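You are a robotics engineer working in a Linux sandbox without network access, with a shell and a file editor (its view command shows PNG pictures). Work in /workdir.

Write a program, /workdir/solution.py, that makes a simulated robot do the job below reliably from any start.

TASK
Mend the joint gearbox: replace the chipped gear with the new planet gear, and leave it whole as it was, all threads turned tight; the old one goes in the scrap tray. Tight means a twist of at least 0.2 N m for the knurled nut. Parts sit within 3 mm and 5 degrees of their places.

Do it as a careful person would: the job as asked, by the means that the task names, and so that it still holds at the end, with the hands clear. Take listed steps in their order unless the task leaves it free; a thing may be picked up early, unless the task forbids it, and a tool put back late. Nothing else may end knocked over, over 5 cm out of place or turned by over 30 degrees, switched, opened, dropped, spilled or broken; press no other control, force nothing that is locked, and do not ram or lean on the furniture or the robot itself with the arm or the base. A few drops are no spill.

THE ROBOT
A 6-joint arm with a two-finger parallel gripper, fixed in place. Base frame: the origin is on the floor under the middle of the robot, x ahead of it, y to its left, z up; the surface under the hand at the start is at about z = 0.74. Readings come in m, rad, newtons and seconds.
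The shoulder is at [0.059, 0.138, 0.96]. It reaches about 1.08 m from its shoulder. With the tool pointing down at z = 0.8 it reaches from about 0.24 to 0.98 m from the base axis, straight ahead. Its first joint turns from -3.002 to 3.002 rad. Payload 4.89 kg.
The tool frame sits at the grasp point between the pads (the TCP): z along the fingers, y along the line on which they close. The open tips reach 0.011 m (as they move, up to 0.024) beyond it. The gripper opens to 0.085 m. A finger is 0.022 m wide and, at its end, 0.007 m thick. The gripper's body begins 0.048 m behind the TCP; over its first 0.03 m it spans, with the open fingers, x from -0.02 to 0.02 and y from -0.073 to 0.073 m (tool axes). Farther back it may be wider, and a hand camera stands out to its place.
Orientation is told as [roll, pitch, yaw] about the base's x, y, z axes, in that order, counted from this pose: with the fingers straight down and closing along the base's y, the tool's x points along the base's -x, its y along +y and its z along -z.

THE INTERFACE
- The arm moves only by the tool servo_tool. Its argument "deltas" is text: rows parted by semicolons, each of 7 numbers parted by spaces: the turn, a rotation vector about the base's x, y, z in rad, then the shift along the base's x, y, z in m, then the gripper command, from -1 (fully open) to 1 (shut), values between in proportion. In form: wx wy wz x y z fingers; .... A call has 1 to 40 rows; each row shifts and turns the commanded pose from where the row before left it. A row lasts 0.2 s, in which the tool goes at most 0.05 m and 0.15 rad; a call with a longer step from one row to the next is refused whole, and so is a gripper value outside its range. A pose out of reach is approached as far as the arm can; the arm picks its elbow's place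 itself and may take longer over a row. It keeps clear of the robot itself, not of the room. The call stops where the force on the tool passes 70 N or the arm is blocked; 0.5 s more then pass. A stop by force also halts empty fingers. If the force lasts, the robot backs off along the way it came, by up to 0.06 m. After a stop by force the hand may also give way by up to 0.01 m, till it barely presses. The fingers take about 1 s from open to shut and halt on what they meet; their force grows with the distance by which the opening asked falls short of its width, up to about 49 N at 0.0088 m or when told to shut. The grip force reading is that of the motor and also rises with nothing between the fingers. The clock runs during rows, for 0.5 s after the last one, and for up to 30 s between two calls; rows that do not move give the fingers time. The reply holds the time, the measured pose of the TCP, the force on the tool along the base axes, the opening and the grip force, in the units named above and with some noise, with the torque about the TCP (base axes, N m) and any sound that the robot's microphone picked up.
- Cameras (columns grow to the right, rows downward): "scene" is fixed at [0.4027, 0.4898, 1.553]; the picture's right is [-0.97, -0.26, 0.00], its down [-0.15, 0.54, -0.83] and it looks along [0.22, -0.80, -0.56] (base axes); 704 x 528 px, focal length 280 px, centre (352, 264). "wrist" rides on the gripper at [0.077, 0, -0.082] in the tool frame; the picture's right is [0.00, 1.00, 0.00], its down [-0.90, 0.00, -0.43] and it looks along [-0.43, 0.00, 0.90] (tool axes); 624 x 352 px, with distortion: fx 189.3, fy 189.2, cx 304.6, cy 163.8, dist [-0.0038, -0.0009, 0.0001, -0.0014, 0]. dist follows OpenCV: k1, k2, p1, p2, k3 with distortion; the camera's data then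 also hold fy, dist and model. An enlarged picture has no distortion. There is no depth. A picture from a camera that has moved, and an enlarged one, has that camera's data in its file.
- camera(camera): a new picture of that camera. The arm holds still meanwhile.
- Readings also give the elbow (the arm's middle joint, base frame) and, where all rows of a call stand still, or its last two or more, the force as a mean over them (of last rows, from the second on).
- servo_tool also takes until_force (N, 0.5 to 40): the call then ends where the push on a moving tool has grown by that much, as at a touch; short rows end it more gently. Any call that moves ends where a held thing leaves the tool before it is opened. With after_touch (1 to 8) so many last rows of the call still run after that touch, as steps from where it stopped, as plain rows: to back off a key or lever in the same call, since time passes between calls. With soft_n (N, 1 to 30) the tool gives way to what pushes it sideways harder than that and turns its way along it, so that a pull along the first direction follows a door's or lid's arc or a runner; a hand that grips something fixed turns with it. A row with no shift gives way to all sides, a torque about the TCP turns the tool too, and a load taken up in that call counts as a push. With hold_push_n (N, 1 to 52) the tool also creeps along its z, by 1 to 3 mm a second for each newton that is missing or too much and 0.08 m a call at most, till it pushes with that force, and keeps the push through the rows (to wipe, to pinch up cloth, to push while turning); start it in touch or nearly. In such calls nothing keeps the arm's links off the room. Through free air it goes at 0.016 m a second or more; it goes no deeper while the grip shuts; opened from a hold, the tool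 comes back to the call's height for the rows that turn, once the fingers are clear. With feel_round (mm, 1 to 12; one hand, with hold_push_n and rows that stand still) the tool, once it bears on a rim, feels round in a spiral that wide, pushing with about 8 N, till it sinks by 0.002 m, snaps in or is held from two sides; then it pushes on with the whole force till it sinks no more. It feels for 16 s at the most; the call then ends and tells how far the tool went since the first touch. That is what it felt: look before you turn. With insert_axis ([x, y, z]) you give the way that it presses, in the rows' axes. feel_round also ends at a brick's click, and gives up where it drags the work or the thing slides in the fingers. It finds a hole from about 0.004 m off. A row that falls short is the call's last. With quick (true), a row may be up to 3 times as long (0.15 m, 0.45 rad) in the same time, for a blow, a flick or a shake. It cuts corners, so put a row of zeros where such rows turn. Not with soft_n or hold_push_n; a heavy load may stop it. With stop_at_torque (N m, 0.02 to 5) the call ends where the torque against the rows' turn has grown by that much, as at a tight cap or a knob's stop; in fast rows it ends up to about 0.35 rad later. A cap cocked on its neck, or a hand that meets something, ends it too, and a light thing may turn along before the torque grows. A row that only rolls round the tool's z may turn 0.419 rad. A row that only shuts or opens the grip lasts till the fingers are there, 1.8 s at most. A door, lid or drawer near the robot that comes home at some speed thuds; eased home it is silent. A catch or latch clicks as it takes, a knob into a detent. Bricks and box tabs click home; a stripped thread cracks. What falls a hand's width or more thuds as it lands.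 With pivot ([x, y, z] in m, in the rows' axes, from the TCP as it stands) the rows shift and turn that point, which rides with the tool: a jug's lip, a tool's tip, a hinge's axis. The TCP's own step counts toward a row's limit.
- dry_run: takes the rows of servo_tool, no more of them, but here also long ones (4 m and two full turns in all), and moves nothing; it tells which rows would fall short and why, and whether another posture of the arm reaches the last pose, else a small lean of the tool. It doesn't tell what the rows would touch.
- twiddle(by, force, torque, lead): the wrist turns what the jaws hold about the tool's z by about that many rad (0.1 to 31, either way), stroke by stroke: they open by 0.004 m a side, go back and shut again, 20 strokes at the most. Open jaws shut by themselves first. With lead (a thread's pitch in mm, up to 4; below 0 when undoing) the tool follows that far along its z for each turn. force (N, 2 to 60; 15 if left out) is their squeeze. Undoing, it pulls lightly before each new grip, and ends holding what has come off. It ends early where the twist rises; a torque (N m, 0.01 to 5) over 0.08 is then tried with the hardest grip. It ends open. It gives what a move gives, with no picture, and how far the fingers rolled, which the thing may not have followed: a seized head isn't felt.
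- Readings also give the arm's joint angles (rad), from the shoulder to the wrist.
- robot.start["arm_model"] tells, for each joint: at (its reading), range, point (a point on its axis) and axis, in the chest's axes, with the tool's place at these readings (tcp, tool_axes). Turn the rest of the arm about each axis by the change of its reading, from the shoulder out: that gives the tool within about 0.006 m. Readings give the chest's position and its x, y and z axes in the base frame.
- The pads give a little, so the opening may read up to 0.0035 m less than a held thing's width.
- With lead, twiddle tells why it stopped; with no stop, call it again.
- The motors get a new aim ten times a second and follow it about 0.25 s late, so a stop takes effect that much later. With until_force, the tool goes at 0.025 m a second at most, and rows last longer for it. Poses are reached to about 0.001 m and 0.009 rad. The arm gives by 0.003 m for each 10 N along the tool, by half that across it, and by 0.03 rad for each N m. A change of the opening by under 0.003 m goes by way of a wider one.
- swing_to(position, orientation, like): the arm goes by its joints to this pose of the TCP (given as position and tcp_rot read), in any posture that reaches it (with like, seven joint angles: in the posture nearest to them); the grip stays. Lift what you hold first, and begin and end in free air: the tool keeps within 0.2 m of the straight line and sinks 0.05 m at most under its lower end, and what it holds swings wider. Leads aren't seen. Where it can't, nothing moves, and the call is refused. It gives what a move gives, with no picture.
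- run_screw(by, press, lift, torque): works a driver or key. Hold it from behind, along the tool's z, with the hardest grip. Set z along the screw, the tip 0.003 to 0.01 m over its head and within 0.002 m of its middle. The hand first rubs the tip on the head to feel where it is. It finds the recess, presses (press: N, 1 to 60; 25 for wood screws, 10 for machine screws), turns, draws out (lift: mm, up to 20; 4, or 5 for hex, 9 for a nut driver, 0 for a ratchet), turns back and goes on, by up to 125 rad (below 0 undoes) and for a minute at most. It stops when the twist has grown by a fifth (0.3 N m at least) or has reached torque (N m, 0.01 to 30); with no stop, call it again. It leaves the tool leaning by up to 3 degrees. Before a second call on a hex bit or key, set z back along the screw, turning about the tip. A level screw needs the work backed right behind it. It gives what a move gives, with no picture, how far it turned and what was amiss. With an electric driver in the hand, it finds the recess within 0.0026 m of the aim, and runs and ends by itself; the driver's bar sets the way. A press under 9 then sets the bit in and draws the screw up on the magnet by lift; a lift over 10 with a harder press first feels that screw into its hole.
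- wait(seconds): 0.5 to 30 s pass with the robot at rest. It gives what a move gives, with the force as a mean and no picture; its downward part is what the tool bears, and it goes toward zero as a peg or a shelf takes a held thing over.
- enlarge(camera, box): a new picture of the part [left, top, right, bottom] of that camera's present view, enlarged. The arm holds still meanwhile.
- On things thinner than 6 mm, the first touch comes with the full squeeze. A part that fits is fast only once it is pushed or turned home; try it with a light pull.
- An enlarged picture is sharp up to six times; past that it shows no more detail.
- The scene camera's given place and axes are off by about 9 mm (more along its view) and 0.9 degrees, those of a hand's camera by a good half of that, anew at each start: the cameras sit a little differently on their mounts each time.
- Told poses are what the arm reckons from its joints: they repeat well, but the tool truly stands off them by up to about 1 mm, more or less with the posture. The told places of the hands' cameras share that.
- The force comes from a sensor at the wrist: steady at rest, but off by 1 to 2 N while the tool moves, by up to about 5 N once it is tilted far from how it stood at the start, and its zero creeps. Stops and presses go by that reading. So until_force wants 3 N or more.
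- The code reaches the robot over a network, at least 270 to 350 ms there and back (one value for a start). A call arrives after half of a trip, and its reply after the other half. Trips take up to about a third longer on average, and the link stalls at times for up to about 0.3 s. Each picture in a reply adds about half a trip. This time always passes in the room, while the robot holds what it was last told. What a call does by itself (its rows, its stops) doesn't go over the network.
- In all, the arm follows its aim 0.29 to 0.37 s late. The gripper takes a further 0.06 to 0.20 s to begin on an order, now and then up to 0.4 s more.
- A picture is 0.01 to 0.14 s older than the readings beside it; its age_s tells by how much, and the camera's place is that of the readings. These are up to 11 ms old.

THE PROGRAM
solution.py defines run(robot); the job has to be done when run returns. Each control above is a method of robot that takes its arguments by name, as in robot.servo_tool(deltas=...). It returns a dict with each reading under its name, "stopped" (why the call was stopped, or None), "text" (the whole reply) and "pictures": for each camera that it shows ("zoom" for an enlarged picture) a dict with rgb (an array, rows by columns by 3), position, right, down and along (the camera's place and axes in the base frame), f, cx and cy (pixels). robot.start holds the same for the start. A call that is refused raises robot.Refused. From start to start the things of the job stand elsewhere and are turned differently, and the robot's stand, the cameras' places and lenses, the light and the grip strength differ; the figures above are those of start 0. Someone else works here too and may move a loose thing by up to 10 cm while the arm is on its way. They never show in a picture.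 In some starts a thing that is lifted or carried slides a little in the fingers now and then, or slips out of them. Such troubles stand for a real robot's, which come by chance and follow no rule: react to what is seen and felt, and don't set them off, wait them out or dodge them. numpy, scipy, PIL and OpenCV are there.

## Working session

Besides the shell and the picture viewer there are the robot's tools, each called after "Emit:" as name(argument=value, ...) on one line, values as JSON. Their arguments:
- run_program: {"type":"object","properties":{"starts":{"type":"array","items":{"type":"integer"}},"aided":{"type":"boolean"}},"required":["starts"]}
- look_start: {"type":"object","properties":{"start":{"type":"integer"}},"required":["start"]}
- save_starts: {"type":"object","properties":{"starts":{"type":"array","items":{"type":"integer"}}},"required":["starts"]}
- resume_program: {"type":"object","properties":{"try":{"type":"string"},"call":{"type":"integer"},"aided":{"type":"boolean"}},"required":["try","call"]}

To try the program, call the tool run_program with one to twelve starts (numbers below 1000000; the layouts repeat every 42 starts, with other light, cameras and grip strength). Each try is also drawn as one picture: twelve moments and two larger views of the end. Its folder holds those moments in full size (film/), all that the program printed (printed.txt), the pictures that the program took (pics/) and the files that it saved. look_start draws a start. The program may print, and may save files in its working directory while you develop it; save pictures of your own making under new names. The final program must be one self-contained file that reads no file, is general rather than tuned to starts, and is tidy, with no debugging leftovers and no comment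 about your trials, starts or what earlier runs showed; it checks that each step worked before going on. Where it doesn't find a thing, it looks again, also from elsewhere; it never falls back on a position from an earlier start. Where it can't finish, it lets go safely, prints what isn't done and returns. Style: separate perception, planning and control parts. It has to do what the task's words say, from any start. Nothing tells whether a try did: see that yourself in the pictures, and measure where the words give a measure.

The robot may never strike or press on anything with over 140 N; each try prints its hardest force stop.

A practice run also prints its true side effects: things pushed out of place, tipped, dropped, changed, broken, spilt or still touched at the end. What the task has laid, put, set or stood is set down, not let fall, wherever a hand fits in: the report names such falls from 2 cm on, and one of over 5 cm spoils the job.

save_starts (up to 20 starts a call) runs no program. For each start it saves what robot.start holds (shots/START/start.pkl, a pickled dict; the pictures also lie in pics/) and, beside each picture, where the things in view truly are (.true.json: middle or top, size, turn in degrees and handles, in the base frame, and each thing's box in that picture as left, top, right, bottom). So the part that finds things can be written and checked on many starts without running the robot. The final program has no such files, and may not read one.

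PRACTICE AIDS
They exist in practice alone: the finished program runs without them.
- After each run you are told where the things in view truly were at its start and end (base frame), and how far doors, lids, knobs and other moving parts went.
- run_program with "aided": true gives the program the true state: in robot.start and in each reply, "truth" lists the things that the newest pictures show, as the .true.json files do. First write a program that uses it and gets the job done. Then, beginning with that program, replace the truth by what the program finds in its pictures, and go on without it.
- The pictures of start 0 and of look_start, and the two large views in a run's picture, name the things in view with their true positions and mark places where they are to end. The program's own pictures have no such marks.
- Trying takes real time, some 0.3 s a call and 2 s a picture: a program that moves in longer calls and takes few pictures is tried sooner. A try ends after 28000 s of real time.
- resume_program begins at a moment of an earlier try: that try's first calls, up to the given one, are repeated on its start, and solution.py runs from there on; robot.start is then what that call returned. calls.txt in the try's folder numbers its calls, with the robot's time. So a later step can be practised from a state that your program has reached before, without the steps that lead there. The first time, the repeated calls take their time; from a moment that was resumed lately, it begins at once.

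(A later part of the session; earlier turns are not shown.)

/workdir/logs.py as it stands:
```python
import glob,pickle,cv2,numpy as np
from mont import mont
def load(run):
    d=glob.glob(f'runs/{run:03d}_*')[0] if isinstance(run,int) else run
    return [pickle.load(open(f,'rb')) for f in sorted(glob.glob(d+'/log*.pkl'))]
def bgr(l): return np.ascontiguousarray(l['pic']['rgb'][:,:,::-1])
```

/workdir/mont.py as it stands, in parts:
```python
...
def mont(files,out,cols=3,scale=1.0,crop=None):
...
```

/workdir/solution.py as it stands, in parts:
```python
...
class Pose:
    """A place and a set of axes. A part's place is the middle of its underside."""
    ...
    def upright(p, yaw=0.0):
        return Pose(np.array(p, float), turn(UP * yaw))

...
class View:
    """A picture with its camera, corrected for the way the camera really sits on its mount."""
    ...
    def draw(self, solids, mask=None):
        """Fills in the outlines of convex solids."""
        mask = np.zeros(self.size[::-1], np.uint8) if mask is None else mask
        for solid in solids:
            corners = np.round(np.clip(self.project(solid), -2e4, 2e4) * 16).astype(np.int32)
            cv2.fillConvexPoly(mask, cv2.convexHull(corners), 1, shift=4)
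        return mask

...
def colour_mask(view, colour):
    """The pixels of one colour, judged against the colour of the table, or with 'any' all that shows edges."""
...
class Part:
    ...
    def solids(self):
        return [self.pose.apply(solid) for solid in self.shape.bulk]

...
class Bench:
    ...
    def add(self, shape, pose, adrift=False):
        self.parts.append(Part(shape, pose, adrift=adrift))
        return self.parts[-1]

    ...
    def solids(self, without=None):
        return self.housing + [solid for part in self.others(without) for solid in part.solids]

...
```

Emit:
run_program(starts=[0,1,2,4,5,7,9,11,13,16,18,19], aided=true)

```text
start 0: the program ran to its end; ended at 1092 s after 465 calls; force stops 0; side effects: none; picture: runs/016_start0/film.png
truly, at the start (base frame, m): sun gear middle [0.79, 0.077, 0.809], turned -90.0 degrees; planet gear middle [0.723, 0.193, 0.751], turned 63.0 degrees; planet gear middle [0.808, 0.109, 0.809], turned -75.0 degrees; ring gear middle [0.79, 0.077, 0.831], turned -90.0 degrees; bearing cover middle [0.807, 0.077, 0.843], turned -90.0 degrees; knurled nut middle [0.869, 0.077, 0.848], turned -90.0 degrees; knurled nut middle [0.75, 0.146, 0.848], turned -90.0 degrees; knurled nut middle [0.75, 0.009, 0.848], turned -90.0 degrees; chipped gear middle [0.754, 0.076, 0.809], turned -75.0 degrees; scrap top [0.785, -0.228, 0.744], turned -90.0 degrees
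truly, at the end (base frame, m): sun gear middle [0.79, 0.078, 0.809], turned -90.0 degrees; planet gear middle [0.754, 0.078, 0.809], turned 106.0 degrees; planet gear middle [0.808, 0.046, 0.809], turned -75.0 degrees; planet gear middle [0.808, 0.109, 0.809], turned -75.0 degrees; ring gear middle [0.79, 0.078, 0.831], turned -90.0 degrees; bearing cover middle [0.807, 0.078, 0.843], turned -90.0 degrees; knurled nut middle [0.869, 0.078, 0.848], turned 179.0 degrees; knurled nut middle [0.751, 0.146, 0.848], turned 180.0 degrees; knurled nut middle [0.751, 0.009, 0.848], turned -162.0 degrees; chipped gear middle [0.785, -0.228, 0.755], turned -73.0 degrees; scrap top [0.785, -0.228, 0.744], turned -90.0 degrees
The knurled nut: it slipped out of the fingers.
FAULT: dropping bearing cover at row 2 of 8
The bearing cover: it slipped out of the fingers.
FAULT: dropping ring gear at row 6 of 8
The ring gear: it slipped out of the fingers.
FAULT: dropping chipped gear at row 1 of 8
The chipped gear: it slipped out of the fingers.
The gearbox is mended.

start 1: the program ran to its end; ended at 1081 s after 479 calls; force stops 0; side effects: none; picture: runs/016_start1/film.png
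truly, at the start (base frame, m): sun gear middle [0.74, 0.177, 0.809], turned -90.0 degrees; planet gear middle [0.638, 0.136, 0.751], turned 12.0 degrees; planet gear middle [0.758, 0.146, 0.809], turned -75.0 degrees; planet gear middle [0.758, 0.209, 0.809], turned -75.0 degrees; ring gear middle [0.74, 0.178, 0.831], turned -90.0 degrees; bearing cover middle [0.757, 0.177, 0.843], turned -90.0 degrees; knurled nut middle [0.819, 0.177, 0.848], turned -90.0 degrees; knurled nut middle [0.7, 0.246, 0.848], turned -90.0 degrees; knurled nut middle [0.7, 0.109, 0.848], turned -90.0 degrees; chipped gear middle [0.704, 0.176, 0.809], turned -75.0 degrees; scrap top [0.763, -0.007, 0.744], turned -113.0 degrees
truly, at the end (base frame, m): sun gear middle [0.74, 0.178, 0.809], turned -90.0 degrees; planet gear middle [0.704, 0.178, 0.809], turned -15.0 degrees; planet gear middle [0.758, 0.146, 0.809], turned -75.0 degrees; planet gear middle [0.758, 0.209, 0.809], turned -75.0 degrees; ring gear middle [0.74, 0.178, 0.831], turned -90.0 degrees; bearing cover middle [0.758, 0.178, 0.843], turned -90.0 degrees; knurled nut middle [0.819, 0.178, 0.848], turned 149.0 degrees; knurled nut middle [0.701, 0.246, 0.848], turned -179.0 degrees; knurled nut middle [0.701, 0.109, 0.848], turned -166.0 degrees; chipped gear middle [0.764, -0.008, 0.755], turned -74.0 degrees; scrap top [0.763, -0.007, 0.744], turned -113.0 degrees; scrap tray middle [0.763, -0.007, 0.755], turned -113.0 degrees; leaflet middle [0.979, 0.183, 0.873], turned -87.0 degrees
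FAULT: dropping chipped gear at row 4 of 8
The chipped gear: it slipped out of the fingers.
FAULT: dropping ring gear at row 1 of 4
The ring gear: it slipped out of the fingers.
FAULT: dropping knurled nut at row 6 of 12
The knurled nut: it slipped out of the fingers.
FAULT: dropping knurled nut at row 3 of 4
The knurled nut: it slipped out of the fingers.
The knurled nut: it slipped out of the fingers.
The gearbox is mended.

start 2: the program ran to its end; ended at 1123 s after 488 calls; force stops 0; side effects: none; picture: runs/016_start2/film.png
truly, at the start (base frame, m): sun gear middle [0.79, 0.077, 0.809], turned -90.0 degrees; planet gear middle [0.808, 0.109, 0.809], turned -75.0 degrees; ring gear middle [0.79, 0.077, 0.831], turned -90.0 degrees; bearing cover middle [0.807, 0.077, 0.843], turned -90.0 degrees; knurled nut middle [0.869, 0.077, 0.848], turned -90.0 degrees; knurled nut middle [0.75, 0.146, 0.848], turned -90.0 degrees; knurled nut middle [0.75, 0.009, 0.848], turned -90.0 degrees; chipped gear middle [0.754, 0.076, 0.809], turned -75.0 degrees; scrap top [0.741, -0.159, 0.744], turned 175.0 degrees
truly, at the end (base frame, m): sun gear middle [0.79, 0.077, 0.809], turned -90.0 degrees; planet gear middle [0.754, 0.077, 0.809], turned 16.0 degrees; planet gear middle [0.808, 0.046, 0.809], turned -75.0 degrees; planet gear middle [0.808, 0.109, 0.809], turned -75.0 degrees; ring gear middle [0.79, 0.077, 0.831], turned -90.0 degrees; bearing cover middle [0.807, 0.078, 0.843], turned -90.0 degrees; knurled nut middle [0.869, 0.078, 0.848], turned -171.0 degrees; knurled nut middle [0.75, 0.146, 0.848], turned -176.0 degrees; knurled nut middle [0.75, 0.009, 0.848], turned -141.0 degrees; chipped gear middle [0.741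, -0.16, 0.755], turned -76.0 degrees; scrap top [0.741, -0.159, 0.744], turned 175.0 degrees; scrap tray middle [0.741, -0.159, 0.755], turned 175.0 degrees
The bearing cover: it slipped out of the fingers.
FAULT: dropping ring gear at row 8 of 9
The ring gear: it slipped out of the fingers.
FAULT: dropping chipped gear at row 5 of 8
The chipped gear: it slipped out of the fingers.
FAULT: dropping planet gear at row 3 of 4
The planet gear: it slipped out of the fingers.
FAULT: dropping bearing cover at row 3 of 4
The bearing cover: it slipped out of the fingers.
The gearbox is mended.

start 4: the program ran to its end; ended at 1016 s after 453 calls; force stops 0; side effects: none; picture: runs/016_start4/film.png
truly, at the start (base frame, m): sun gear middle [0.69, 0.277, 0.809], turned -90.0 degrees; planet gear middle [0.734, 0.415, 0.751], turned -134.0 degrees; planet gear middle [0.708, 0.246, 0.809], turned -75.0 degrees; planet gear middle [0.708, 0.309, 0.809], turned -75.0 degrees; ring gear middle [0.69, 0.278, 0.831], turned -90.0 degrees; bearing cover middle [0.707, 0.277, 0.843], turned -90.0 degrees; knurled nut middle [0.769, 0.277, 0.848], turned -90.0 degrees; knurled nut middle [0.65, 0.346, 0.848], turned -90.0 degrees; knurled nut middle [0.65, 0.209, 0.848], turned -90.0 degrees; chipped gear middle [0.654, 0.276, 0.809], turned -75.0 degrees; scrap top [0.637, 0.037, 0.744], turned -54.0 degrees; scrap tray middle [0.637, 0.037, 0.755], turned -54.0 degrees
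truly, at the end (base frame, m): sun gear middle [0.69, 0.277, 0.809], turned -90.0 degrees; planet gear middle [0.654, 0.278, 0.809], turned -135.0 degrees; planet gear middle [0.708, 0.246, 0.809], turned -75.0 degrees; planet gear middle [0.708, 0.309, 0.809], turned -75.0 degrees; ring gear middle [0.69, 0.278, 0.831], turned -90.0 degrees; bearing cover middle [0.707, 0.278, 0.843], turned -90.0 degrees; knurled nut middle [0.769, 0.278, 0.848], turned -177.0 degrees; knurled nut middle [0.65, 0.346, 0.848], turned 165.0 degrees; knurled nut middle [0.65, 0.209, 0.848], turned 133.0 degrees; chipped gear middle [0.637, 0.035, 0.755], turned -74.0 degrees; scrap top [0.637, 0.037, 0.744], turned -54.0 degrees; scrap tray middle [0.637, 0.037, 0.755], turned -54.0 degrees
FAULT: dropping knurled nut at row 3 of 4
The knurled nut: it slipped out of the fingers.
FAULT: dropping ring gear at row 6 of 8
The ring gear: it slipped out of the fingers.
FAULT: dropping knurled nut at row 2 of 4
The knurled nut: it slipped out of the fingers.
The gearbox is mended.

start 5: the program ran to its end; ended at 414 s after 161 calls; force stops 0; side effects: none; picture: runs/016_start5/film.png
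truly, at the start (base frame, m): sun gear middle [0.64, 0.277, 0.809], turned -90.0 degrees; planet gear middle [0.692, 0.458, 0.751], turned 150.0 degrees; planet gear middle [0.658, 0.246, 0.809], turned -75.0 degrees; planet gear middle [0.658, 0.309, 0.809], turned -75.0 degrees; ring gear middle [0.64, 0.278, 0.831], turned -90.0 degrees; bearing cover middle [0.657, 0.277, 0.843], turned -90.0 degrees; knurled nut middle [0.719, 0.277, 0.848], turned -90.0 degrees; knurled nut middle [0.6, 0.346, 0.848], turned -90.0 degrees; knurled nut middle [0.6, 0.209, 0.848], turned -90.0 degrees; chipped gear middle [0.604, 0.276, 0.809], turned -75.0 degrees; scrap top [0.594, 0.104, 0.744], turned 152.0 degrees
truly, at the end (base frame, m): sun gear middle [0.64, 0.277, 0.809], turned -90.0 degrees; planet gear middle [0.692, 0.458, 0.751], turned 150.0 degrees; planet gear middle [0.658, 0.246, 0.809], turned -75.0 degrees; planet gear middle [0.658, 0.309, 0.809], turned -75.0 degrees; ring gear middle [0.64, 0.277, 0.831], turned -90.0 degrees; bearing cover middle [0.524, 0.317, 0.795], turned -106.0 degrees; knurled nut middle [0.748, 0.142, 0.748], turned -139.0 degrees; knurled nut middle [0.557, 0.425, 0.748], turned -153.0 degrees; knurled nut middle [0.445, 0.145, 0.753], turned -150.0 degrees; chipped gear middle [0.604, 0.276, 0.809], turned -75.0 degrees; scrap top [0.594, 0.104, 0.744], turned 152.0 degrees; scrap tray middle [0.594, 0.104, 0.755], turned 152.0 degrees
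FAULT: dropping knurled nut at row 5 of 6
The knurled nut: it slipped out of the fingers.
FAULT: dropping bearing cover at row 2 of 9
The bearing cover: it slipped out of the fingers.
Stopped: there is no room to grip the bearing cover. Not done: take off the bearing cover;

start 7: the program ran to its end; ended at 1116 s after 518 calls; force stops 0; side effects: none; picture: runs/016_start7/film.png
truly, at the start (base frame, m): sun gear middle [0.64, 0.227, 0.809], turned -90.0 degrees; planet gear middle [0.539, 0.08, 0.751], turned -178.0 degrees; planet gear middle [0.658, 0.196, 0.809], turned -75.0 degrees; planet gear middle [0.658, 0.259, 0.809], turned -75.0 degrees; ring gear middle [0.64, 0.228, 0.831], turned -90.0 degrees; bearing cover middle [0.657, 0.227, 0.843], turned -90.0 degrees; knurled nut middle [0.719, 0.227, 0.848], turned -90.0 degrees; knurled nut middle [0.6, 0.296, 0.848], turned -90.0 degrees; knurled nut middle [0.6, 0.159, 0.848], turned -90.0 degrees; chipped gear middle [0.604, 0.226, 0.809], turned -75.0 degrees; scrap top [0.635, -0.078, 0.744], turned -90.0 degrees; scrap tray middle [0.635, -0.078, 0.755], turned -90.0 degrees
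truly, at the end (base frame, m): sun gear middle [0.64, 0.227, 0.809], turned -90.0 degrees; planet gear middle [0.604, 0.227, 0.809], turned -165.0 degrees; planet gear middle [0.658, 0.196, 0.809], turned -75.0 degrees; planet gear middle [0.658, 0.259, 0.809], turned -75.0 degrees; ring gear middle [0.64, 0.227, 0.831], turned -90.0 degrees; bearing cover middle [0.658, 0.228, 0.843], turned -90.0 degrees; knurled nut middle [0.719, 0.227, 0.848], turned -173.0 degrees; knurled nut middle [0.6, 0.296, 0.848], turned -177.0 degrees; knurled nut middle [0.6, 0.159, 0.848], turned -170.0 degrees; chipped gear middle [0.636, -0.079, 0.755], turned -57.0 degrees; scrap top [0.635, -0.078, 0.744], turned -90.0 degrees
FAULT: dropping knurled nut at row 3 of 6
The knurled nut: it slipped out of the fingers.
FAULT: dropping bearing cover at row 8 of 9
The bearing cover: it slipped out of the fingers.
FAULT: dropping ring gear at row 2 of 9
The ring gear: it slipped out of the fingers.
FAULT: dropping chipped gear at row 11 of 18
The chipped gear: it slipped out of the fingers.
FAULT: dropping knurled nut at row 3 of 4
The knurled nut: it slipped out of the fingers.
The knurled nut: it slipped out of the fingers.
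The gearbox is mended.

start 9: the program ran to its end; ended at 1003 s after 436 calls; force stops 0; side effects: none; picture: runs/016_start9/film.png
truly, at the start (base frame, m): sun gear middle [0.69, 0.127, 0.809], turned -90.0 degrees; planet gear middle [0.581, -0.157, 0.751], turned 177.0 degrees; planet gear middle [0.708, 0.159, 0.809], turned -75.0 degrees; ring gear middle [0.69, 0.128, 0.831], turned -90.0 degrees; bearing cover middle [0.707, 0.127, 0.843], turned -90.0 degrees; knurled nut middle [0.769, 0.127, 0.848], turned -90.0 degrees; knurled nut middle [0.65, 0.196, 0.848], turned -90.0 degrees; knurled nut middle [0.65, 0.059, 0.848], turned -90.0 degrees; chipped gear middle [0.654, 0.126, 0.809], turned -75.0 degrees; scrap top [0.769, -0.026, 0.744], turned -153.0 degrees
truly, at the end (base frame, m): sun gear middle [0.69, 0.127, 0.809], turned -90.0 degrees; planet gear middle [0.654, 0.128, 0.809], turned 165.0 degrees; planet gear middle [0.708, 0.096, 0.809], turned -75.0 degrees; planet gear middle [0.708, 0.159, 0.809], turned -75.0 degrees; ring gear middle [0.69, 0.128, 0.831], turned -90.0 degrees; bearing cover middle [0.707, 0.128, 0.843], turned -90.0 degrees; knurled nut middle [0.769, 0.128, 0.848], turned -171.0 degrees; knurled nut middle [0.651, 0.196, 0.848], turned -178.0 degrees; knurled nut middle [0.65, 0.059, 0.848], turned -162.0 degrees; chipped gear middle [0.769, -0.027, 0.755], turned -73.0 degrees; scrap top [0.769, -0.026, 0.744], turned -153.0 degrees; scrap tray middle [0.769, -0.026, 0.755], turned -153.0 degrees
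FAULT: dropping bearing cover at row 6 of 8
The bearing cover: it slipped out of the fingers.
FAULT: dropping ring gear at row 3 of 4
The ring gear: it slipped out of the fingers.
FAULT: dropping knurled nut at row 3 of 4
The knurled nut: it slipped out of the fingers.
The gearbox is mended.

start 11: the program ran to its end; ended at 894 s after 369 calls; force stops 0; side effects: none; picture: runs/016_start11/film.png
truly, at the start (base frame, m): sun gear middle [0.74, 0.227, 0.809], turned -90.0 degrees; planet gear middle [0.673, 0.138, 0.751], turned -73.0 degrees; planet gear middle [0.758, 0.196, 0.809], turned -75.0 degrees; planet gear middle [0.758, 0.259, 0.809], turned -75.0 degrees; ring gear middle [0.74, 0.228, 0.831], turned -90.0 degrees; bearing cover middle [0.757, 0.227, 0.843], turned -90.0 degrees; knurled nut middle [0.819, 0.227, 0.848], turned -90.0 degrees; knurled nut middle [0.7, 0.296, 0.848], turned -90.0 degrees; knurled nut middle [0.7, 0.159, 0.848], turned -90.0 degrees; chipped gear middle [0.704, 0.226, 0.809], turned -75.0 degrees; scrap top [0.685, 0.012, 0.744], turned -6.0 degrees; scrap tray middle [0.685, 0.012, 0.755], turned -6.0 degrees
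truly, at the end (base frame, m): sun gear middle [0.74, 0.228, 0.809], turned -90.0 degrees; planet gear middle [0.704, 0.228, 0.809], turned -73.0 degrees; planet gear middle [0.758, 0.196, 0.809], turned -75.0 degrees; planet gear middle [0.758, 0.259, 0.809], turned -75.0 degrees; ring gear middle [0.74, 0.227, 0.831], turned -90.0 degrees; bearing cover middle [0.786, 0.365, 0.779], turned -57.0 degrees; knurled nut middle [0.832, 0.084, 0.748], turned -132.0 degrees; knurled nut middle [0.656, 0.376, 0.748], turned -140.0 degrees; knurled nut middle [0.58, 0.14, 0.748], turned -160.0 degrees; chipped gear middle [0.685, 0.012, 0.755], turned -75.0 degrees; scrap top [0.685, 0.012, 0.744], turned -6.0 degrees; scrap tray middle [0.685, 0.012, 0.755], turned -6.0 degrees
FAULT: dropping knurled nut at row 2 of 4
The knurled nut: it slipped out of the fingers.
FAULT: dropping ring gear at row 1 of 8
The ring gear: it slipped out of the fingers.
FAULT: dropping planet gear at row 1 of 4
The planet gear: it slipped out of the fingers.
FAULT: dropping bearing cover at row 10 of 13
The bearing cover: it slipped out of the fingers.
Stopped: there is no room to grip the bearing cover. Not done: put back the bearing cover;

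start 13: the program ran to its end; ended at 523 s after 200 calls; force stops 0; side effects: none; picture: runs/016_start13/film.png
truly, at the start (base frame, m): sun gear middle [0.74, 0.127, 0.809], turned -90.0 degrees; planet gear middle [0.786, -0.048, 0.751], turned -141.0 degrees; planet gear middle [0.758, 0.159, 0.809], turned -75.0 degrees; ring gear middle [0.74, 0.128, 0.831], turned -90.0 degrees; bearing cover middle [0.757, 0.127, 0.843], turned -90.0 degrees; knurled nut middle [0.819, 0.127, 0.848], turned -90.0 degrees; knurled nut middle [0.7, 0.196, 0.848], turned -90.0 degrees; knurled nut middle [0.7, 0.059, 0.848], turned -90.0 degrees; chipped gear middle [0.704, 0.126, 0.809], turned -75.0 degrees; scrap top [0.735, -0.178, 0.744], turned -90.0 degrees
truly, at the end (base frame, m): sun gear middle [0.74, 0.127, 0.809], turned -90.0 degrees; planet gear middle [0.786, -0.048, 0.751], turned -141.0 degrees; planet gear middle [0.758, 0.096, 0.809], turned -75.0 degrees; planet gear middle [0.758, 0.159, 0.809], turned -75.0 degrees; ring gear middle [0.74, 0.127, 0.831], turned -90.0 degrees; bearing cover middle [0.779, 0.261, 0.779], turned -61.0 degrees; knurled nut middle [0.758, 0.321, 0.753], turned -149.0 degrees; knurled nut middle [0.656, 0.275, 0.748], turned -137.0 degrees; knurled nut middle [0.656, -0.021, 0.748], turned -119.0 degrees; chipped gear middle [0.704, 0.126, 0.809], turned -75.0 degrees; scrap top [0.735, -0.178, 0.744], turned -90.0 degrees
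FAULT: dropping knurled nut at row 4 of 10
The knurled nut: it slipped out of the fingers.
FAULT: dropping bearing cover at row 3 of 13
The bearing cover: it slipped out of the fingers.
Stopped: the bearing cover is nowhere to be seen. Not done: take off the bearing cover; ta

start 16: the program ran to its end; ended at 1096 s after 478 calls; force stops 0; side effects: none; picture: runs/016_start16/film.png
truly, at the start (base frame, m): sun gear middle [0.79, 0.227, 0.809], turned -90.0 degrees; planet gear middle [0.583, 0.279, 0.751], turned 90.0 degrees; ring gear middle [0.79, 0.228, 0.831], turned -90.0 degrees; bearing cover middle [0.807, 0.227, 0.843], turned -90.0 degrees; knurled nut middle [0.869, 0.227, 0.848], turned -90.0 degrees; knurled nut middle [0.75, 0.296, 0.848], turned -90.0 degrees; knurled nut middle [0.75, 0.159, 0.848], turned -90.0 degrees; chipped gear middle [0.754, 0.226, 0.809], turned -75.0 degrees; scrap top [0.638, 0.128, 0.744], turned -14.0 degrees; scrap tray middle [0.638, 0.128, 0.755], turned -14.0 degrees
truly, at the end (base frame, m): sun gear middle [0.79, 0.227, 0.809], turned -90.0 degrees; planet gear middle [0.754, 0.227, 0.809], turned 104.0 degrees; planet gear middle [0.808, 0.196, 0.809], turned -75.0 degrees; planet gear middle [0.808, 0.259, 0.809], turned -75.0 degrees; ring gear middle [0.79, 0.228, 0.831], turned -90.0 degrees; bearing cover middle [0.808, 0.227, 0.843], turned -90.0 degrees; knurled nut middle [0.869, 0.227, 0.848], turned 148.0 degrees; knurled nut middle [0.751, 0.296, 0.848], turned 180.0 degrees; knurled nut middle [0.75, 0.159, 0.848], turned -171.0 degrees; chipped gear middle [0.639, 0.127, 0.755], turned -73.0 degrees; scrap top [0.638, 0.128, 0.744], turned -14.0 degrees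; scrap tray middle [0.638, 0.128, 0.755], turned -14.0 degrees; leaflet middle [1.022, 0.232, 0.873], turned -87.0 degrees
FAULT: dropping knurled nut at row 1 of 4
The knurled nut: it slipped out of the fingers.
FAULT: dropping ring gear at row 4 of 8
The ring gear: it slipped out of the fingers.
FAULT: dropping chipped gear at row 5 of 8
The chipped gear: it slipped out of the fingers.
FAULT: dropping planet gear at row 2 of 4
The planet gear: it slipped out of the fingers.
FAULT: dropping bearing cover at row 3 of 4
The bearing cover: it slipped out of the fingers.
The gearbox is mended.

start 18: the program ran to its end; ended at 1134 s after 483 calls; force stops 0; side effects: none; picture: runs/016_start18/film.png
truly, at the start (base frame, m): sun gear middle [0.64, 0.277, 0.809], turned -90.0 degrees; planet gear middle [0.404, 0.18, 0.751], turned 98.0 degrees; planet gear middle [0.658, 0.246, 0.809], turned -75.0 degrees; planet gear middle [0.658, 0.309, 0.809], turned -75.0 degrees; ring gear middle [0.64, 0.277, 0.831], turned -90.0 degrees; bearing cover middle [0.657, 0.277, 0.843], turned -90.0 degrees; knurled nut middle [0.719, 0.277, 0.848], turned -90.0 degrees; knurled nut middle [0.6, 0.346, 0.848], turned -90.0 degrees; knurled nut middle [0.6, 0.209, 0.848], turned -90.0 degrees; chipped gear middle [0.604, 0.276, 0.809], turned -75.0 degrees; scrap top [0.635, -0.028, 0.744], turned -90.0 degrees; scrap tray middle [0.635, -0.028, 0.755], turned -90.0 degrees
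truly, at the end (base frame, m): sun gear middle [0.64, 0.277, 0.809], turned -90.0 degrees; planet gear middle [0.604, 0.277, 0.809], turned 105.0 degrees; planet gear middle [0.658, 0.246, 0.809], turned -75.0 degrees; planet gear middle [0.658, 0.309, 0.809], turned -75.0 degrees; ring gear middle [0.64, 0.278, 0.831], turned -90.0 degrees; bearing cover middle [0.657, 0.278, 0.843], turned -90.0 degrees; knurled nut middle [0.719, 0.277, 0.848], turned 153.0 degrees; knurled nut middle [0.6, 0.346, 0.848], turned 167.0 degrees; knurled nut middle [0.6, 0.209, 0.848], turned -180.0 degrees; chipped gear middle [0.635, -0.027, 0.757], turned 25.0 degrees; scrap top [0.635, -0.028, 0.744], turned -90.0 degrees
FAULT: dropping knurled nut at row 2 of 4
The knurled nut: it slipped out of the fingers.
FAULT: dropping bearing cover at row 5 of 8
The bearing cover: it slipped out of the fingers.
FAULT: dropping ring gear at row 3 of 8
The ring gear: it slipped out of the fingers.
FAULT: dropping chipped gear at row 3 of 18
The chipped gear: it slipped out of the fingers.
FAULT: dropping planet gear at row 3 of 4
The planet gear: it slipped out of the fingers.
The gearbox is mended.

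start 19: the program ran to its end; ended at 1030 s after 444 calls; force stops 0; side effects: none; picture: runs/016_start19/film.png
truly, at the start (base frame, m): sun gear middle [0.79, 0.177, 0.809], turned -90.0 degrees; planet gear middle [0.774, 0.02, 0.751], turned -38.0 degrees; planet gear middle [0.808, 0.209, 0.809], turned -75.0 degrees; ring gear middle [0.79, 0.178, 0.831], turned -90.0 degrees; bearing cover middle [0.807, 0.177, 0.843], turned -90.0 degrees; knurled nut middle [0.869, 0.177, 0.848], turned -90.0 degrees; knurled nut middle [0.75, 0.246, 0.848], turned -90.0 degrees; knurled nut middle [0.75, 0.109, 0.848], turned -90.0 degrees; chipped gear middle [0.754, 0.176, 0.809], turned -75.0 degrees; scrap top [0.785, -0.127, 0.744], turned -90.0 degrees
truly, at the end (base frame, m): sun gear middle [0.79, 0.177, 0.809], turned -90.0 degrees; planet gear middle [0.754, 0.178, 0.809], turned -44.0 degrees; planet gear middle [0.808, 0.146, 0.809], turned -75.0 degrees; planet gear middle [0.808, 0.209, 0.809], turned -75.0 degrees; ring gear middle [0.79, 0.177, 0.831], turned 30.0 degrees; bearing cover middle [0.807, 0.178, 0.843], turned -90.0 degrees; knurled nut middle [0.869, 0.178, 0.848], turned -175.0 degrees; knurled nut middle [0.751, 0.246, 0.848], turned -105.0 degrees; knurled nut middle [0.75, 0.109, 0.848], turned -162.0 degrees; chipped gear middle [0.785, -0.129, 0.755], turned -60.0 degrees; scrap top [0.785, -0.128, 0.744], turned -90.0 degrees
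FAULT: dropping chipped gear at row 12 of 18
The chipped gear: it slipped out of the fingers.
FAULT: dropping ring gear at row 4 of 8
The ring gear: it slipped out of the fingers.
The gearbox is mended.
```

```bash
cd /workdir && for s in 5 11 13; do echo == $s; grep -A22 "FAULT: dropping bearing" runs/016_start$s/trace.txt | grep -E "FAULT|fit_|places|Stopped|thud" | cut -c1-200; done; for s in 0 1 2 7; do echo == real $s; grep -B4 "slipped out" runs/016_start$s/trace.txt | grep -B2 -A0 "left the tool" | cut -c1-190; done; cat mont.py
```

```text
== 5
FAULT: dropping bearing cover at row 2 of 9
#154 t398 travel<overviews<likely_places [ 530.3  278.5 1089.7] [-0.3 -0.2 -0.1] F [-0.2  0.4 -0.2] Tz -0.02 o85.3/0 
   L26 places bearing cover [[493.0, 325.0, 740.0], [631.0, 152.0, 740.0], [660.0, 61.0, 740.0]]
   L27 fit_fallen bearing cover [519.1 319.  775.1] y-16.2 t[-35.7  10.1] TILT40 S0.87 d [25.9 -5.6 35.4] TRUE [524. 317.] z0.74 y-106.0 t40 cpu5
Stopped: there is no room to grip the bearing cover. Not done: take off the bearing cover; take off the ring gear; put the chipped gear in the scrap tray; put in the new planet gear; put back the ring
== 11
FAULT: dropping bearing cover at row 10 of 13
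   L49 fit_fallen bearing cover [745.7 233.9 830.7] y0.5 t[12.5 22. ] TILT26 S0.39 d [ 14.5 -17.5  32. ] TRUE [786. 365.] z0.7 y-57.0 t40 cpu10
#306 t709 travel<overviews<likely_places [ 630.   228.  1090.9] [ 0.  -0.1  0. ] F [ 0.3  0.3 -1.1] Tz 0.0 o85.1/0 
   L51 places bearing cover [[689.0, 13.0, 741.0], [685.0, -56.0, 741.0]]
   L52 fit_fallen bearing cover [713.2  30.5 766.6] y37.6 t[ 9.3 24.5] TILT27 S0.29 d [24.2 17.1 25.9] TRUE [786. 365.] z0.7 y-57.0 t40 cpu5
   L54 fit_fallen bearing cover [658.5 -20.7 753.6] y-13.4 t[  8.1 -14.4] TILT17 S0.31 d [-26.8  35.7  12.8] TRUE [786. 365.] z0.7 y-57.0 t40 cpu5
#316 t738 travel<overviews<likely_places [ 769.9  228.7 1051.5] [-0.2  0.1 -0.1] F [ 0.4  0.1 -1.7] Tz 0.01 o85.1/0 
   L56 places bearing cover [[778.0, 323.0, 741.0], [693.0, 15.0, 741.0]]
   L57 fit_fallen bearing cover [764.  297.1 778.9] y-59.8 t[-0.6 29.2] TILT31 S0.32 d [-14.2 -25.7  38.2] TRUE [786. 365.] z0.7 y-57.0 t40 cpu5
== 13
FAULT: dropping bearing cover at row 3 of 13
#155 t395 travel<overviews<likely_places [ 630.   126.8 1090.8] [-0.1 -0.3 -0.2] F [ 0.5 -0.6 -1. ] Tz -0.02 o84.8/0 
   L26 places bearing cover [[743.0, -137.0, 740.0]]
   L27 fit_fallen bearing cover [ 766.6 -124.6  741.5] y-58.8 t[20.3 -5.5] TILT22 S0.35 d [23.5 12.6  1.5] TRUE [779. 261.] z0.699 y-61.0 t41 cpu5
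#161 t412 travel<overviews<likely_places [ 770.6  126.8 1049.6] [ 0.1 -0.1 -0.1] F [ 0.3 -0.3 -0.9] Tz -0.03 o84.8/0 
   L29 places bearing cover [[753.0, 216.0, 740.0], [741.0, -175.0, 740.0]]
   L30 fit_fallen bearing cover [769.4 196.3 746.8] y-59.0 t[17.  -5.4] TILT18 S0.28 d [ 16.5 -20.    6.8] TRUE [779. 261.] z0.699 y-61.0 t41 cpu5
   L32 fit_fallen bearing cover [ 765.1 -152.1  748.1] y39.7 t[12.2 10.3] TILT16 S0.29 d [23.8 23.   8.1] TRUE [779. 261.] z0.699 y-61.0 t41 cpu6
#171 t444 travel<overviews<likely_places [ 698.7  -42.1 1070.1] [-0.2 -0.2  0. ] F [ 0.4 -0.1 -1. ] Tz -0.02 o84.8/0 
   L34 places bearing cover [[743.0, -174.0, 740.0]]
#173 t448 travel<overviews<likely_places [ 699.9  296.4 1070. ] [0.1 0.2 0. ] F [ 0.2  0.  -0.9] Tz -0.01 o84.8/0 
== real 0
#49 t116 rise<unscrew<pick_up [869.2  77.5 892.6] [ -0.1  -0.1 159.2] F [ 0.5  0.1 -1.1] Tz -0.01 o25.9/46 
#50 t119 unscrew<pick_up<persist [869.4  77.4 892.6] [ 0.  -0.1  0.5] F [ 0.1 -0.6 -0.6] Tz 0.0 o25.9/46 
#51 t123 travel<set_down<park [798.4 253.6 796.1] [ 0.3 -0.2  0. ] F [ 0.3 -0.9 -0.2] Tz -0.02 o0.0/39 stopped in row 11: the held thing left the tool; the commanded pose is now the measured
== real 1
#418 t936 pick_up<pick_up_squarely<install [615.7  41.  779.6] [ 0.  -0.2 -0.2] F [-0.9  0.4  0.1] Tz -0.02 o0.0/34 
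The knurled nut: it slipped out of the fingers.
#419 t937 rise<free_hand<persist [615.8  41.1 788. ] [ 0.  -0.1 -0.2] F [-0.8  0.5  0.3] Tz -0.02 o0.0/35 stopped in row 1: the held thing left the tool; the commanded pose is now the measur
== real 2
#127 t329 feel<reach_round<pick_up [789.6  77.2 863.6] [ 0.  -0.1  0.1] F [-0.5 -0.1  0.6] Tz 0.01 o60.4/0 
#128 t331 take_hold<take_hold<pick_up [789.5  77.2 863.6] [ 0.  -0.2  0.1] F [ 0.1 -0.1  0.8] Tz 0.04 o48.0/44 
#129 t334 pick_up<persist<take_off [789.8  77.3 893.8] [ 0.  -0.2  0.1] F [-0.2 -0.1  0. ] Tz -0.02 o0.0/34 stopped in row 8: the held thing left the tool; the commanded pose is now the meas
== real 7
#324 t678 pick_up<pick_up_squarely<install [740.9  87.8 779.7] [ 0.  -0.1  0. ] F [ 0.5 -0.1 -0.1] Tz 0.01 o0.0/30 
The knurled nut: it slipped out of the fingers.
#325 t678 rise<free_hand<persist [740.6  87.8 780.4] [ 0.  -0.1  0. ] F [ 0.7 -0.9  1.3] Tz 0.0 o0.0/32 stopped in row 1: the held thing left the tool; the commanded pose is now the measured
#326 t680 rise<free_hand<persist [740.8  87.6 779.7] [ 0.  -0.1  0. ] F [ 0.6 -0.7  0.2] Tz 0.01 o0.0/31 stopped in row 3: the held thing left the tool; the commanded pose is now the measure
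import sys,cv2,numpy as np
def mont(files,out,cols=3,scale=1.0,crop=None):
    ims=[]
    for f in files:
        im=cv2.imread(f) if isinstance(f,str) else f
        if crop: im=im[crop[1]:crop[3],crop[0]:crop[2]]
        if scale!=1: im=cv2.resize(im,None,fx=scale,fy=scale,interpolation=cv2.INTER_CUBIC if scale>1 else cv2.INTER_AREA)
        ims.append(im)
    h=max(i.shape[0] for i in ims); w=max(i.shape[1] for i in ims)
    rows=(len(ims)+cols-1)//cols
    M=np.zeros((rows*h,cols*w,3),np.uint8)
    for k,i in enumerate(ims):
        M[k//cols*h:k//cols*h+i.shape[0],k%cols*w:k%cols*w+i.shape[1]]=i
    cv2.imwrite(out,M)
if __name__=='__main__':
    mont(sys.argv[4:],sys.argv[1],int(sys.argv[2]),float(sys.argv[3]))
```

```bash
cd /workdir && python3 - <<'E'
import pickle,cv2,numpy as np
from mont import mont
from logs import bgr
ims=[]
for s,ns in ((5,(26,27,28)),(11,(51,56,57)),(13,(26,29,30))):
    for n in ns:
        ims.append(cv2.resize(bgr(pickle.load(open(f'runs/016_start{s}/log{n:03d}.pkl','rb'))),(624,352)))
mont(ims,'/tmp/a.png',3)
E
for s in 11 13; do grep -E "places bearing|fit_fallen bearing" runs/016_start$s/trace.txt | cut -c1-170; done; grep -B3 -A3 "FAULT: dropping bearing" runs/016_start{5,11,13}/trace.txt | cut -c1-150
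```

```text
   L49 fit_fallen bearing cover [745.7 233.9 830.7] y0.5 t[12.5 22. ] TILT26 S0.39 d [ 14.5 -17.5  32. ] TRUE [786. 365.] z0.7 y-57.0 t40 cpu10
   L51 places bearing cover [[689.0, 13.0, 741.0], [685.0, -56.0, 741.0]]
   L52 fit_fallen bearing cover [713.2  30.5 766.6] y37.6 t[ 9.3 24.5] TILT27 S0.29 d [24.2 17.1 25.9] TRUE [786. 365.] z0.7 y-57.0 t40 cpu5
   L54 fit_fallen bearing cover [658.5 -20.7 753.6] y-13.4 t[  8.1 -14.4] TILT17 S0.31 d [-26.8  35.7  12.8] TRUE [786. 365.] z0.7 y-57.0 t40 cpu5
   L56 places bearing cover [[778.0, 323.0, 741.0], [693.0, 15.0, 741.0]]
   L57 fit_fallen bearing cover [764.  297.1 778.9] y-59.8 t[-0.6 29.2] TILT31 S0.32 d [-14.2 -25.7  38.2] TRUE [786. 365.] z0.7 y-57.0 t40 cpu5
   L59 places bearing cover [[750.0, 335.0, 741.0], [694.0, 12.0, 741.0]]
   L60 fit_fallen bearing cover [767.2 350.8 766.3] y23.0 t[6.3 7.9] TILT10 S0.39 d [17.2 15.7 25.5] TRUE [786. 365.] z0.7 y-57.0 t40 cpu5
   L62 places bearing cover [[786.0, 307.0, 741.0], [835.0, 125.0, 741.0], [689.0, 15.0, 741.0]]
   L63 fit_fallen bearing cover [779.2 289.4 751.7] y50.0 t[ 19.7 -12.7] TILT24 S0.33 d [ -7.2 -17.1  10.9] TRUE [786. 365.] z0.7 y-57.0 t40 cpu5
   L65 fit_fallen bearing cover [821.  135.7 790.7] y-52.9 t[-3.8 27.5] TILT29 S0.22 d [-13.6  10.4  49.9] TRUE [786. 365.] z0.7 y-57.0 t40 cpu5
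   L67 fit_fallen bearing cover [745.3 233.8 831. ] y0.4 t[13.4 21.7] TILT26 S0.37 d [ 14.1 -17.6  32.2] TRUE [786. 365.] z0.7 y-57.0 t40 cpu10
   L69 places bearing cover [[689.0, 15.0, 741.0], [678.0, -57.0, 741.0]]
   L70 fit_fallen bearing cover [717.4  42.  757. ] y49.3 t[-20.1 -20.4] TILT30 S0.34 d [28.7 27.4 16.3] TRUE [786. 365.] z0.7 y-57.0 t40 cpu5
   L72 fit_fallen bearing cover [659.7 -20.7 759. ] y-18.3 t[-21.  -16.7] TILT28 S0.30 d [-18.5  36.1  18.2] TRUE [786. 365.] z0.7 y-57.0 t40 cpu5
   L74 places bearing cover [[750.0, 318.0, 741.0], [694.0, 17.0, 741.0]]
   L75 fit_fallen bearing cover [751.4 292.1 774.4] y-59.5 t[-28.    8.8] TILT31 S0.31 d [  1.2 -26.1  33.7] TRUE [786. 365.] z0.7 y-57.0 t40 cpu4
   L77 fit_fallen bearing cover [747.8 273.3 796. ] y-30.1 t[-1.6 -1.5] S0.37 d [11.   7.  -2.8] TRUE [786. 365.] z0.7 y-57.0 t40 cpu10
   L79 places bearing cover [[757.0, 339.0, 741.0], [693.0, 13.0, 741.0], [680.0, -51.0, 741.0]]
   L80 fit_fallen bearing cover [770.3 352.6 776.1] y26.1 t[ 2.5 36.9] TILT40 S0.86 d [12.9 13.5 35.3] TRUE [786. 365.] z0.7 y-57.0 t40 cpu4
   L26 places bearing cover [[743.0, -137.0, 740.0]]
   L27 fit_fallen bearing cover [ 766.6 -124.6  741.5] y-58.8 t[20.3 -5.5] TILT22 S0.35 d [23.5 12.6  1.5] TRUE [779. 261.] z0.699 y-61.0 t41 cpu5
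   L29 places bearing cover [[753.0, 216.0, 740.0], [741.0, -175.0, 740.0]]
   L30 fit_fallen bearing cover [769.4 196.3 746.8] y-59.0 t[17.  -5.4] TILT18 S0.28 d [ 16.5 -20.    6.8] TRUE [779. 261.] z0.699 y-61.0 t41 cpu5
   L32 fit_fallen bearing cover [ 765.1 -152.1  748.1] y39.7 t[12.2 10.3] TILT16 S0.29 d [23.8 23.   8.1] TRUE [779. 261.] z0.699 y-61.0 t41 cpu6
   L34 places bearing cover [[743.0, -174.0, 740.0]]
   L35 places bearing cover [[847.0, 151.0, 740.0], [812.0, 6.0, 740.0], [962.0, -55.0, 740.0], [742.0, -173.0, 740.0]]
   L36 fit_fallen bearing cover [824.7 135.4 785.5] y2.3 t[22.6 12.8] TILT27 S0.29 d [-22.  -15.4  45.5] TRUE [779. 261.] z0.699 y-61.0 t41 cpu5
   L38 fit_fallen bearing cover [783.9  25.4 773. ] y41.6 t[ 28.1 -12.7] TILT33 S0.24 d [-27.9  19.7  33. ] TRUE [779. 261.] z0.699 y-61.0 t41 cpu5
   L40 places bearing cover [[740.0, -172.0, 740.0]]
   L41 fit_fallen bearing cover [ 756.5 -141.8  768.5] y-48.3 t[ 32.9 -11. ] TILT37 S0.31 d [16.5 29.8 28.5] TRUE [779. 261.] z0.699 y-61.0 t41 cpu5
   L43 places bearing cover [[738.0, -176.0, 740.0]]
   L44 places bearing cover [[744.0, -176.0, 740.0]]
   L45 places bearing cover [[811.0, 5.0, 740.0], [962.0, -58.0, 740.0], [742.0, -175.0, 740.0]]
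   L46 fit_fallen bearing cover [792.4  28.6 760.3] y39.5 t[-23.   11.7] TILT27 S0.24 d [-19.1  23.8  20.4] TRUE [779. 261.] z0.699 y-61.0 t41 cpu5
runs/016_start5/trace.txt-#146 t383 take_hold<take_hold<pick_up [639.9 278.6 864.2] [ 0.1 -0.2 -0.1] F [-0.4 -0.3  0.5] Tz 0.0 o48.1/44 
runs/016_start5/trace.txt-#147 t386 pick_up<persist<take_off [639.4 278.5 893.9] [ 0.1 -0.2 -0.1] F [-1.7 -0.1 -1.5] Tz -0.02 o48.1/44 
runs/016_start5/trace.txt-#148 t387 travel<set_down<park [639.4 278.4 907.8] [ 0.1 -0.2 -0.1] F [-1.1 -0.7 -1.7] Tz -0.03 o48.1/44 
runs/016_start5/trace.txt:FAULT: dropping bearing cover at row 2 of 9
runs/016_start5/trace.txt-#149 t389 travel<set_down<park [550.5 319.1 907.9] [ 0.1 -0.3 -0.1] F [-0.5 -0.4  0.2] Tz -0.01 o60.3/0 
runs/016_start5/trace.txt-#150 t391 travel<set_down<park [550.7 318.9 907.8] [ 0.1 -0.3 -0.1] F [-0.8  0.   0.4] Tz -0.01 o0.0/35 
runs/016_start5/trace.txt-#151 t393 travel<set_down<park [550.6 318.8 909. ] [ 0.1 -0.3 -0.1] F [-0.2  0.   0.3] Tz -0.01 o0.0/34 
--
runs/016_start11/trace.txt-#294 t675 take_hold<take_hold<pick_up [632.6 532.3 772.6] [ 0.2 -0.1  0.1] F [ 0.7  0.3 -0.7] Tz -0.01 o47.9/47 
runs/016_start11/trace.txt-#295 t676 pick_up<pick_up_squarely<install [632.3 532.5 783.7] [ 0.2 -0.1  0.1] F [ 0.4 -0.1 -3.4] Tz 0.0 o47.9/47 
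runs/016_start11/trace.txt-#296 t678 travel<put_in_seat<install [632.7 532.5 802.6] [-0.1  0.1  0.1] F [ 0.7  0.2 -2.9] Tz -0.01 o47.9/46 
runs/016_start11/trace.txt:FAULT: dropping bearing cover at row 10 of 13
runs/016_start11/trace.txt-#297 t681 travel<put_in_seat<install [730.9 251.1 910.7] [0.  0.1 0.1] F [ 0.1  0.  -0.7] Tz -0.01 o60.5/0 
runs/016_start11/trace.txt-#298 t684 travel<put_in_seat<install [730.9 251.3 910.6] [0.  0.1 0.1] F [ 0.8  0.2 -1.1] Tz 0.0 o0.0/36 
runs/016_start11/trace.txt-#299 t685 travel<put_in_seat<install [731.  251.4 911.6] [0.  0.1 0.1] F [ 0.3  0.2 -0.7] Tz 0.0 o0.0/36 
--
runs/016_start13/trace.txt-#147 t379 take_hold<take_hold<pick_up [739.9 127.  865. ] [ 0.2 -0.2 -0.2] F [ 0.9 -0.4 -0.5] Tz -0.03 o47.9/50 
runs/016_start13/trace.txt-#148 t381 pick_up<persist<take_off [740.2 126.9 894.9] [ 0.3  0.2 -0.2] F [ 0.3 -0.1 -2.8] Tz -0.02 o47.9/50 
runs/016_start13/trace.txt-#149 t383 travel<set_down<park [740.4 127.  909.2] [ 0.3  0.2 -0.2] F [ 0.1  0.1 -2.4] Tz -0.04 o47.9/50 
runs/016_start13/trace.txt:FAULT: dropping bearing cover at row 3 of 13
runs/016_start13/trace.txt-#150 t385 travel<set_down<park [703.  246.7 896.6] [0.1 0.1 0.2] F [ 0.8 -0.1 -0.5] Tz -0.02 o60.4/0 
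runs/016_start13/trace.txt-#151 t387 travel<set_down<park [703.  246.4 896.6] [0.1 0.1 0.2] F [ 0.4 -0.3 -0.6] Tz -0.03 o0.0/40 
runs/016_start13/trace.txt-#152 t389 travel<set_down<park [703.  246.3 897.4] [0.1 0.1 0.2] F [ 0.4 -0.4 -0.3] Tz -0.03 o0.0/41 
```

View /tmp/a.png

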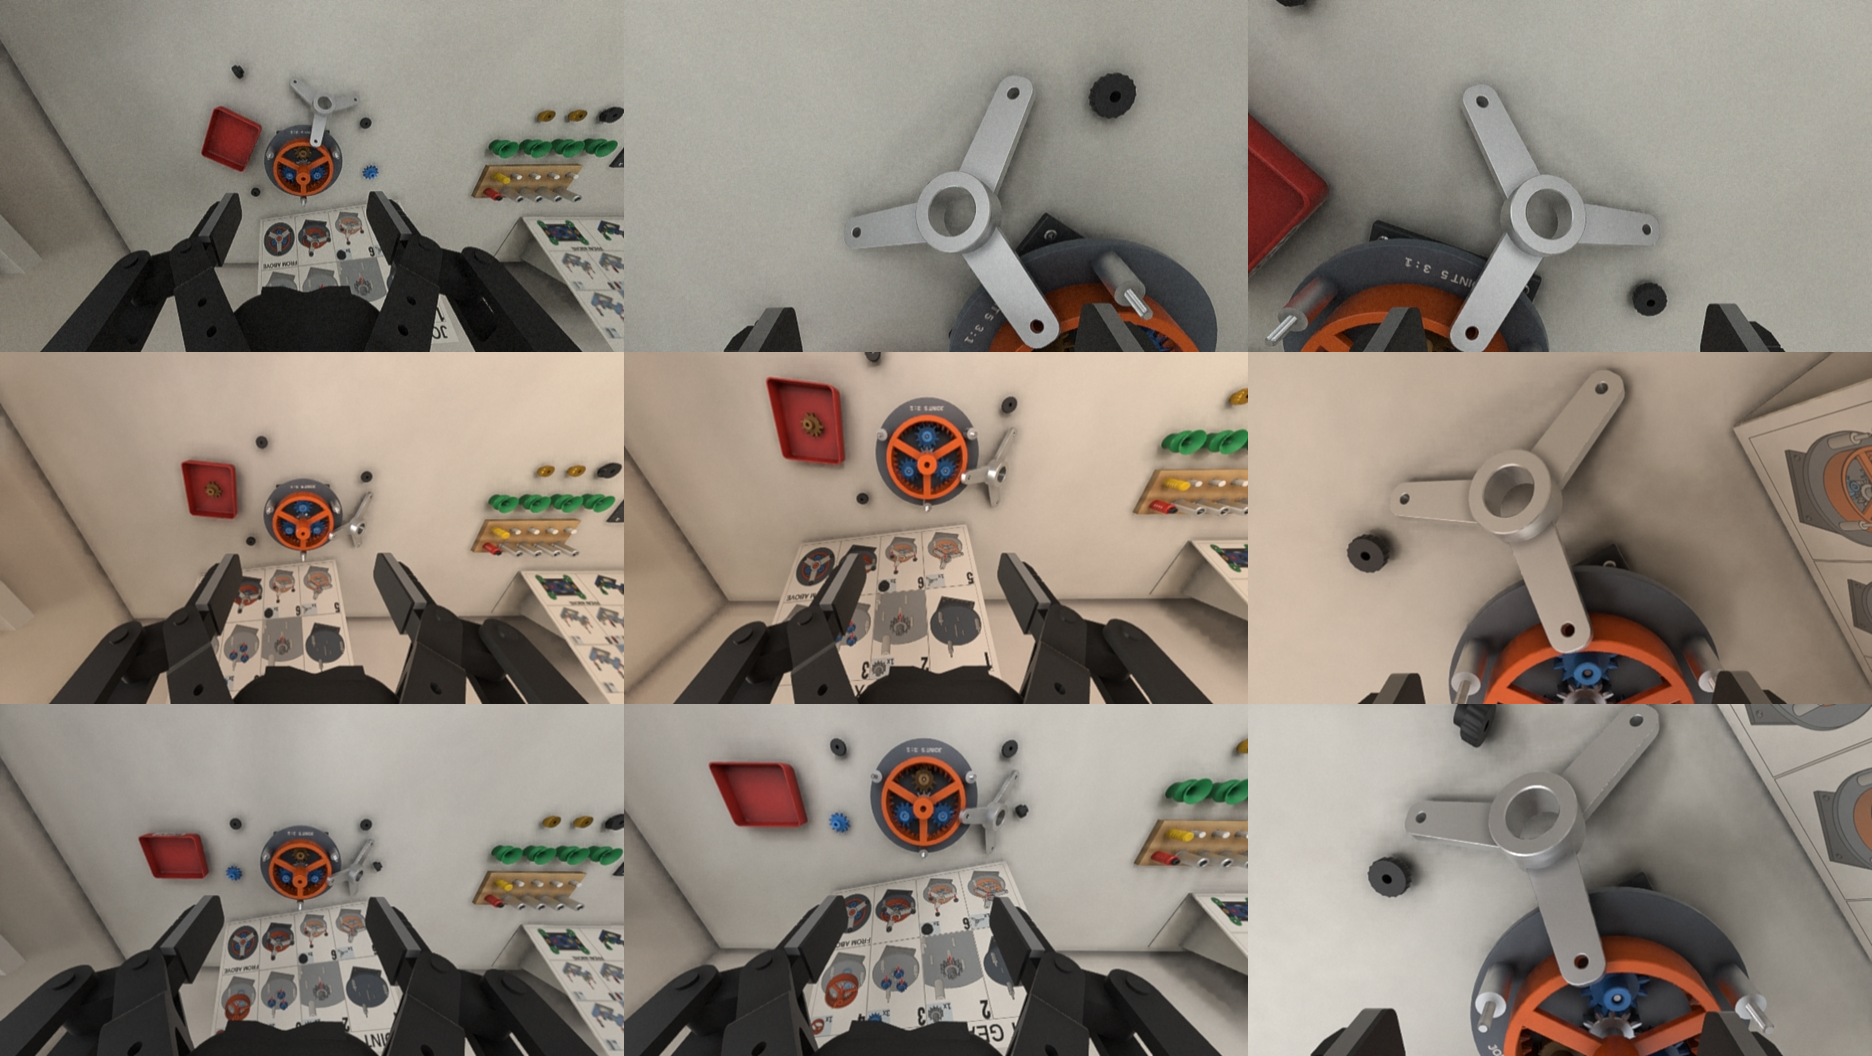

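```bash
cd /workdir && cat dev.py | head -40; cat > t8.py <<'E'
import sys,pickle,time,numpy as np,cv2
import solution as S
from mont import mont
np.set_printoptions(precision=1,suppress=True,linewidth=200)
def view(s,n):
    d=pickle.load(open(f'runs/016_start{s}/log{n:03d}.pkl','rb')); r=d['r']
    tool=S.Pose(np.array(r['position']),S.Rotation.from_euler('xyz',r['tcp_rot']).as_matrix()@S.TOOL_DOWN)
    v=S.View(d['pic'],d['c'],tool,r['opening']); v.d=d; return v
def bench_of(v):
    b=S.Bench(S.Pose(*v.d['bench']))
    sh={'ring gear':S.RING,'knurled nut':S.NUT,'planet gear':S.NEW_GEAR,'chipped gear':S.OLD_GEAR}
    for t in v.d['truth']:
        if t['name'] in sh: b.add(sh[t['name']],S.Pose.upright(np.array(t['centre'])-S.UP*sh[t['name']].height/2))
    return b
if __name__=='__main__':
    ims=[]
    for s,n in ((11,51),(13,26),(13,29),(13,34),(13,35),(13,43)):
        v=view(s,n); b=bench_of(v)
        m=S.colour_mask(v,'any')*(cv2.dilate(v.draw(b.solids()),np.ones((3,3),np.uint8))==0)
        im=np.ascontiguousarray(v.rgb[...,::-1].astype(np.uint8)); im[m>0]=(0,0,255); ims.append(im)
    mont(ims,'/tmp/a.png',3)
E
python3 t8.py
```

```text
import glob,pickle,sys,time
src=''.join(open(f).read() for f in sorted(glob.glob('/workdir/src/[a-z]_*.py')))
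exec(compile(src,'all','exec'))
from logs import load,bgr
from mont import mont
np.set_printoptions(precision=2,suppress=True,linewidth=200)
c18=np.load('/workdir/c18.npy')[:6]
def view_of(l,c=c18):
    r=l['r']
    return View(l['pic'],c,Pose(np.array(r['position']),Rotation.from_euler('xyz',r['tcp_rot']).as_matrix()@TOOL_DOWN),r['opening'])
def overlay(v,shape,pose,hidden=(),s=1.5,im=None,hand=True):
    if im is None:
        im=cv2.resize(np.ascontiguousarray(v.rgb[:,:,::-1]).astype(np.uint8),None,fx=s,fy=s,interpolation=cv2.INTER_CUBIC)
        if hand:
            cs,_=cv2.findContours(cv2.resize(v.hand_mask,None,fx=s,fy=s),cv2.RETR_LIST,cv2.CHAIN_APPROX_NONE)
            cv2.drawContours(im,cs,-1,(255,0,255))
    if pose is not None:
        e=visible_edges(v,shape,pose,hidden)
        for p in v.project(pose.apply(e.points)): cv2.circle(im,tuple(np.round(((p+.5)*s-.5)*16).astype(int)),12,(0,255,0),-1,cv2.LINE_AA,4)
    return im
def ps(p): return '%s yaw %.1f tilt %s'%(p.p*1000,np.degrees(p.yaw),np.degrees(p.R[:2,2]))
```

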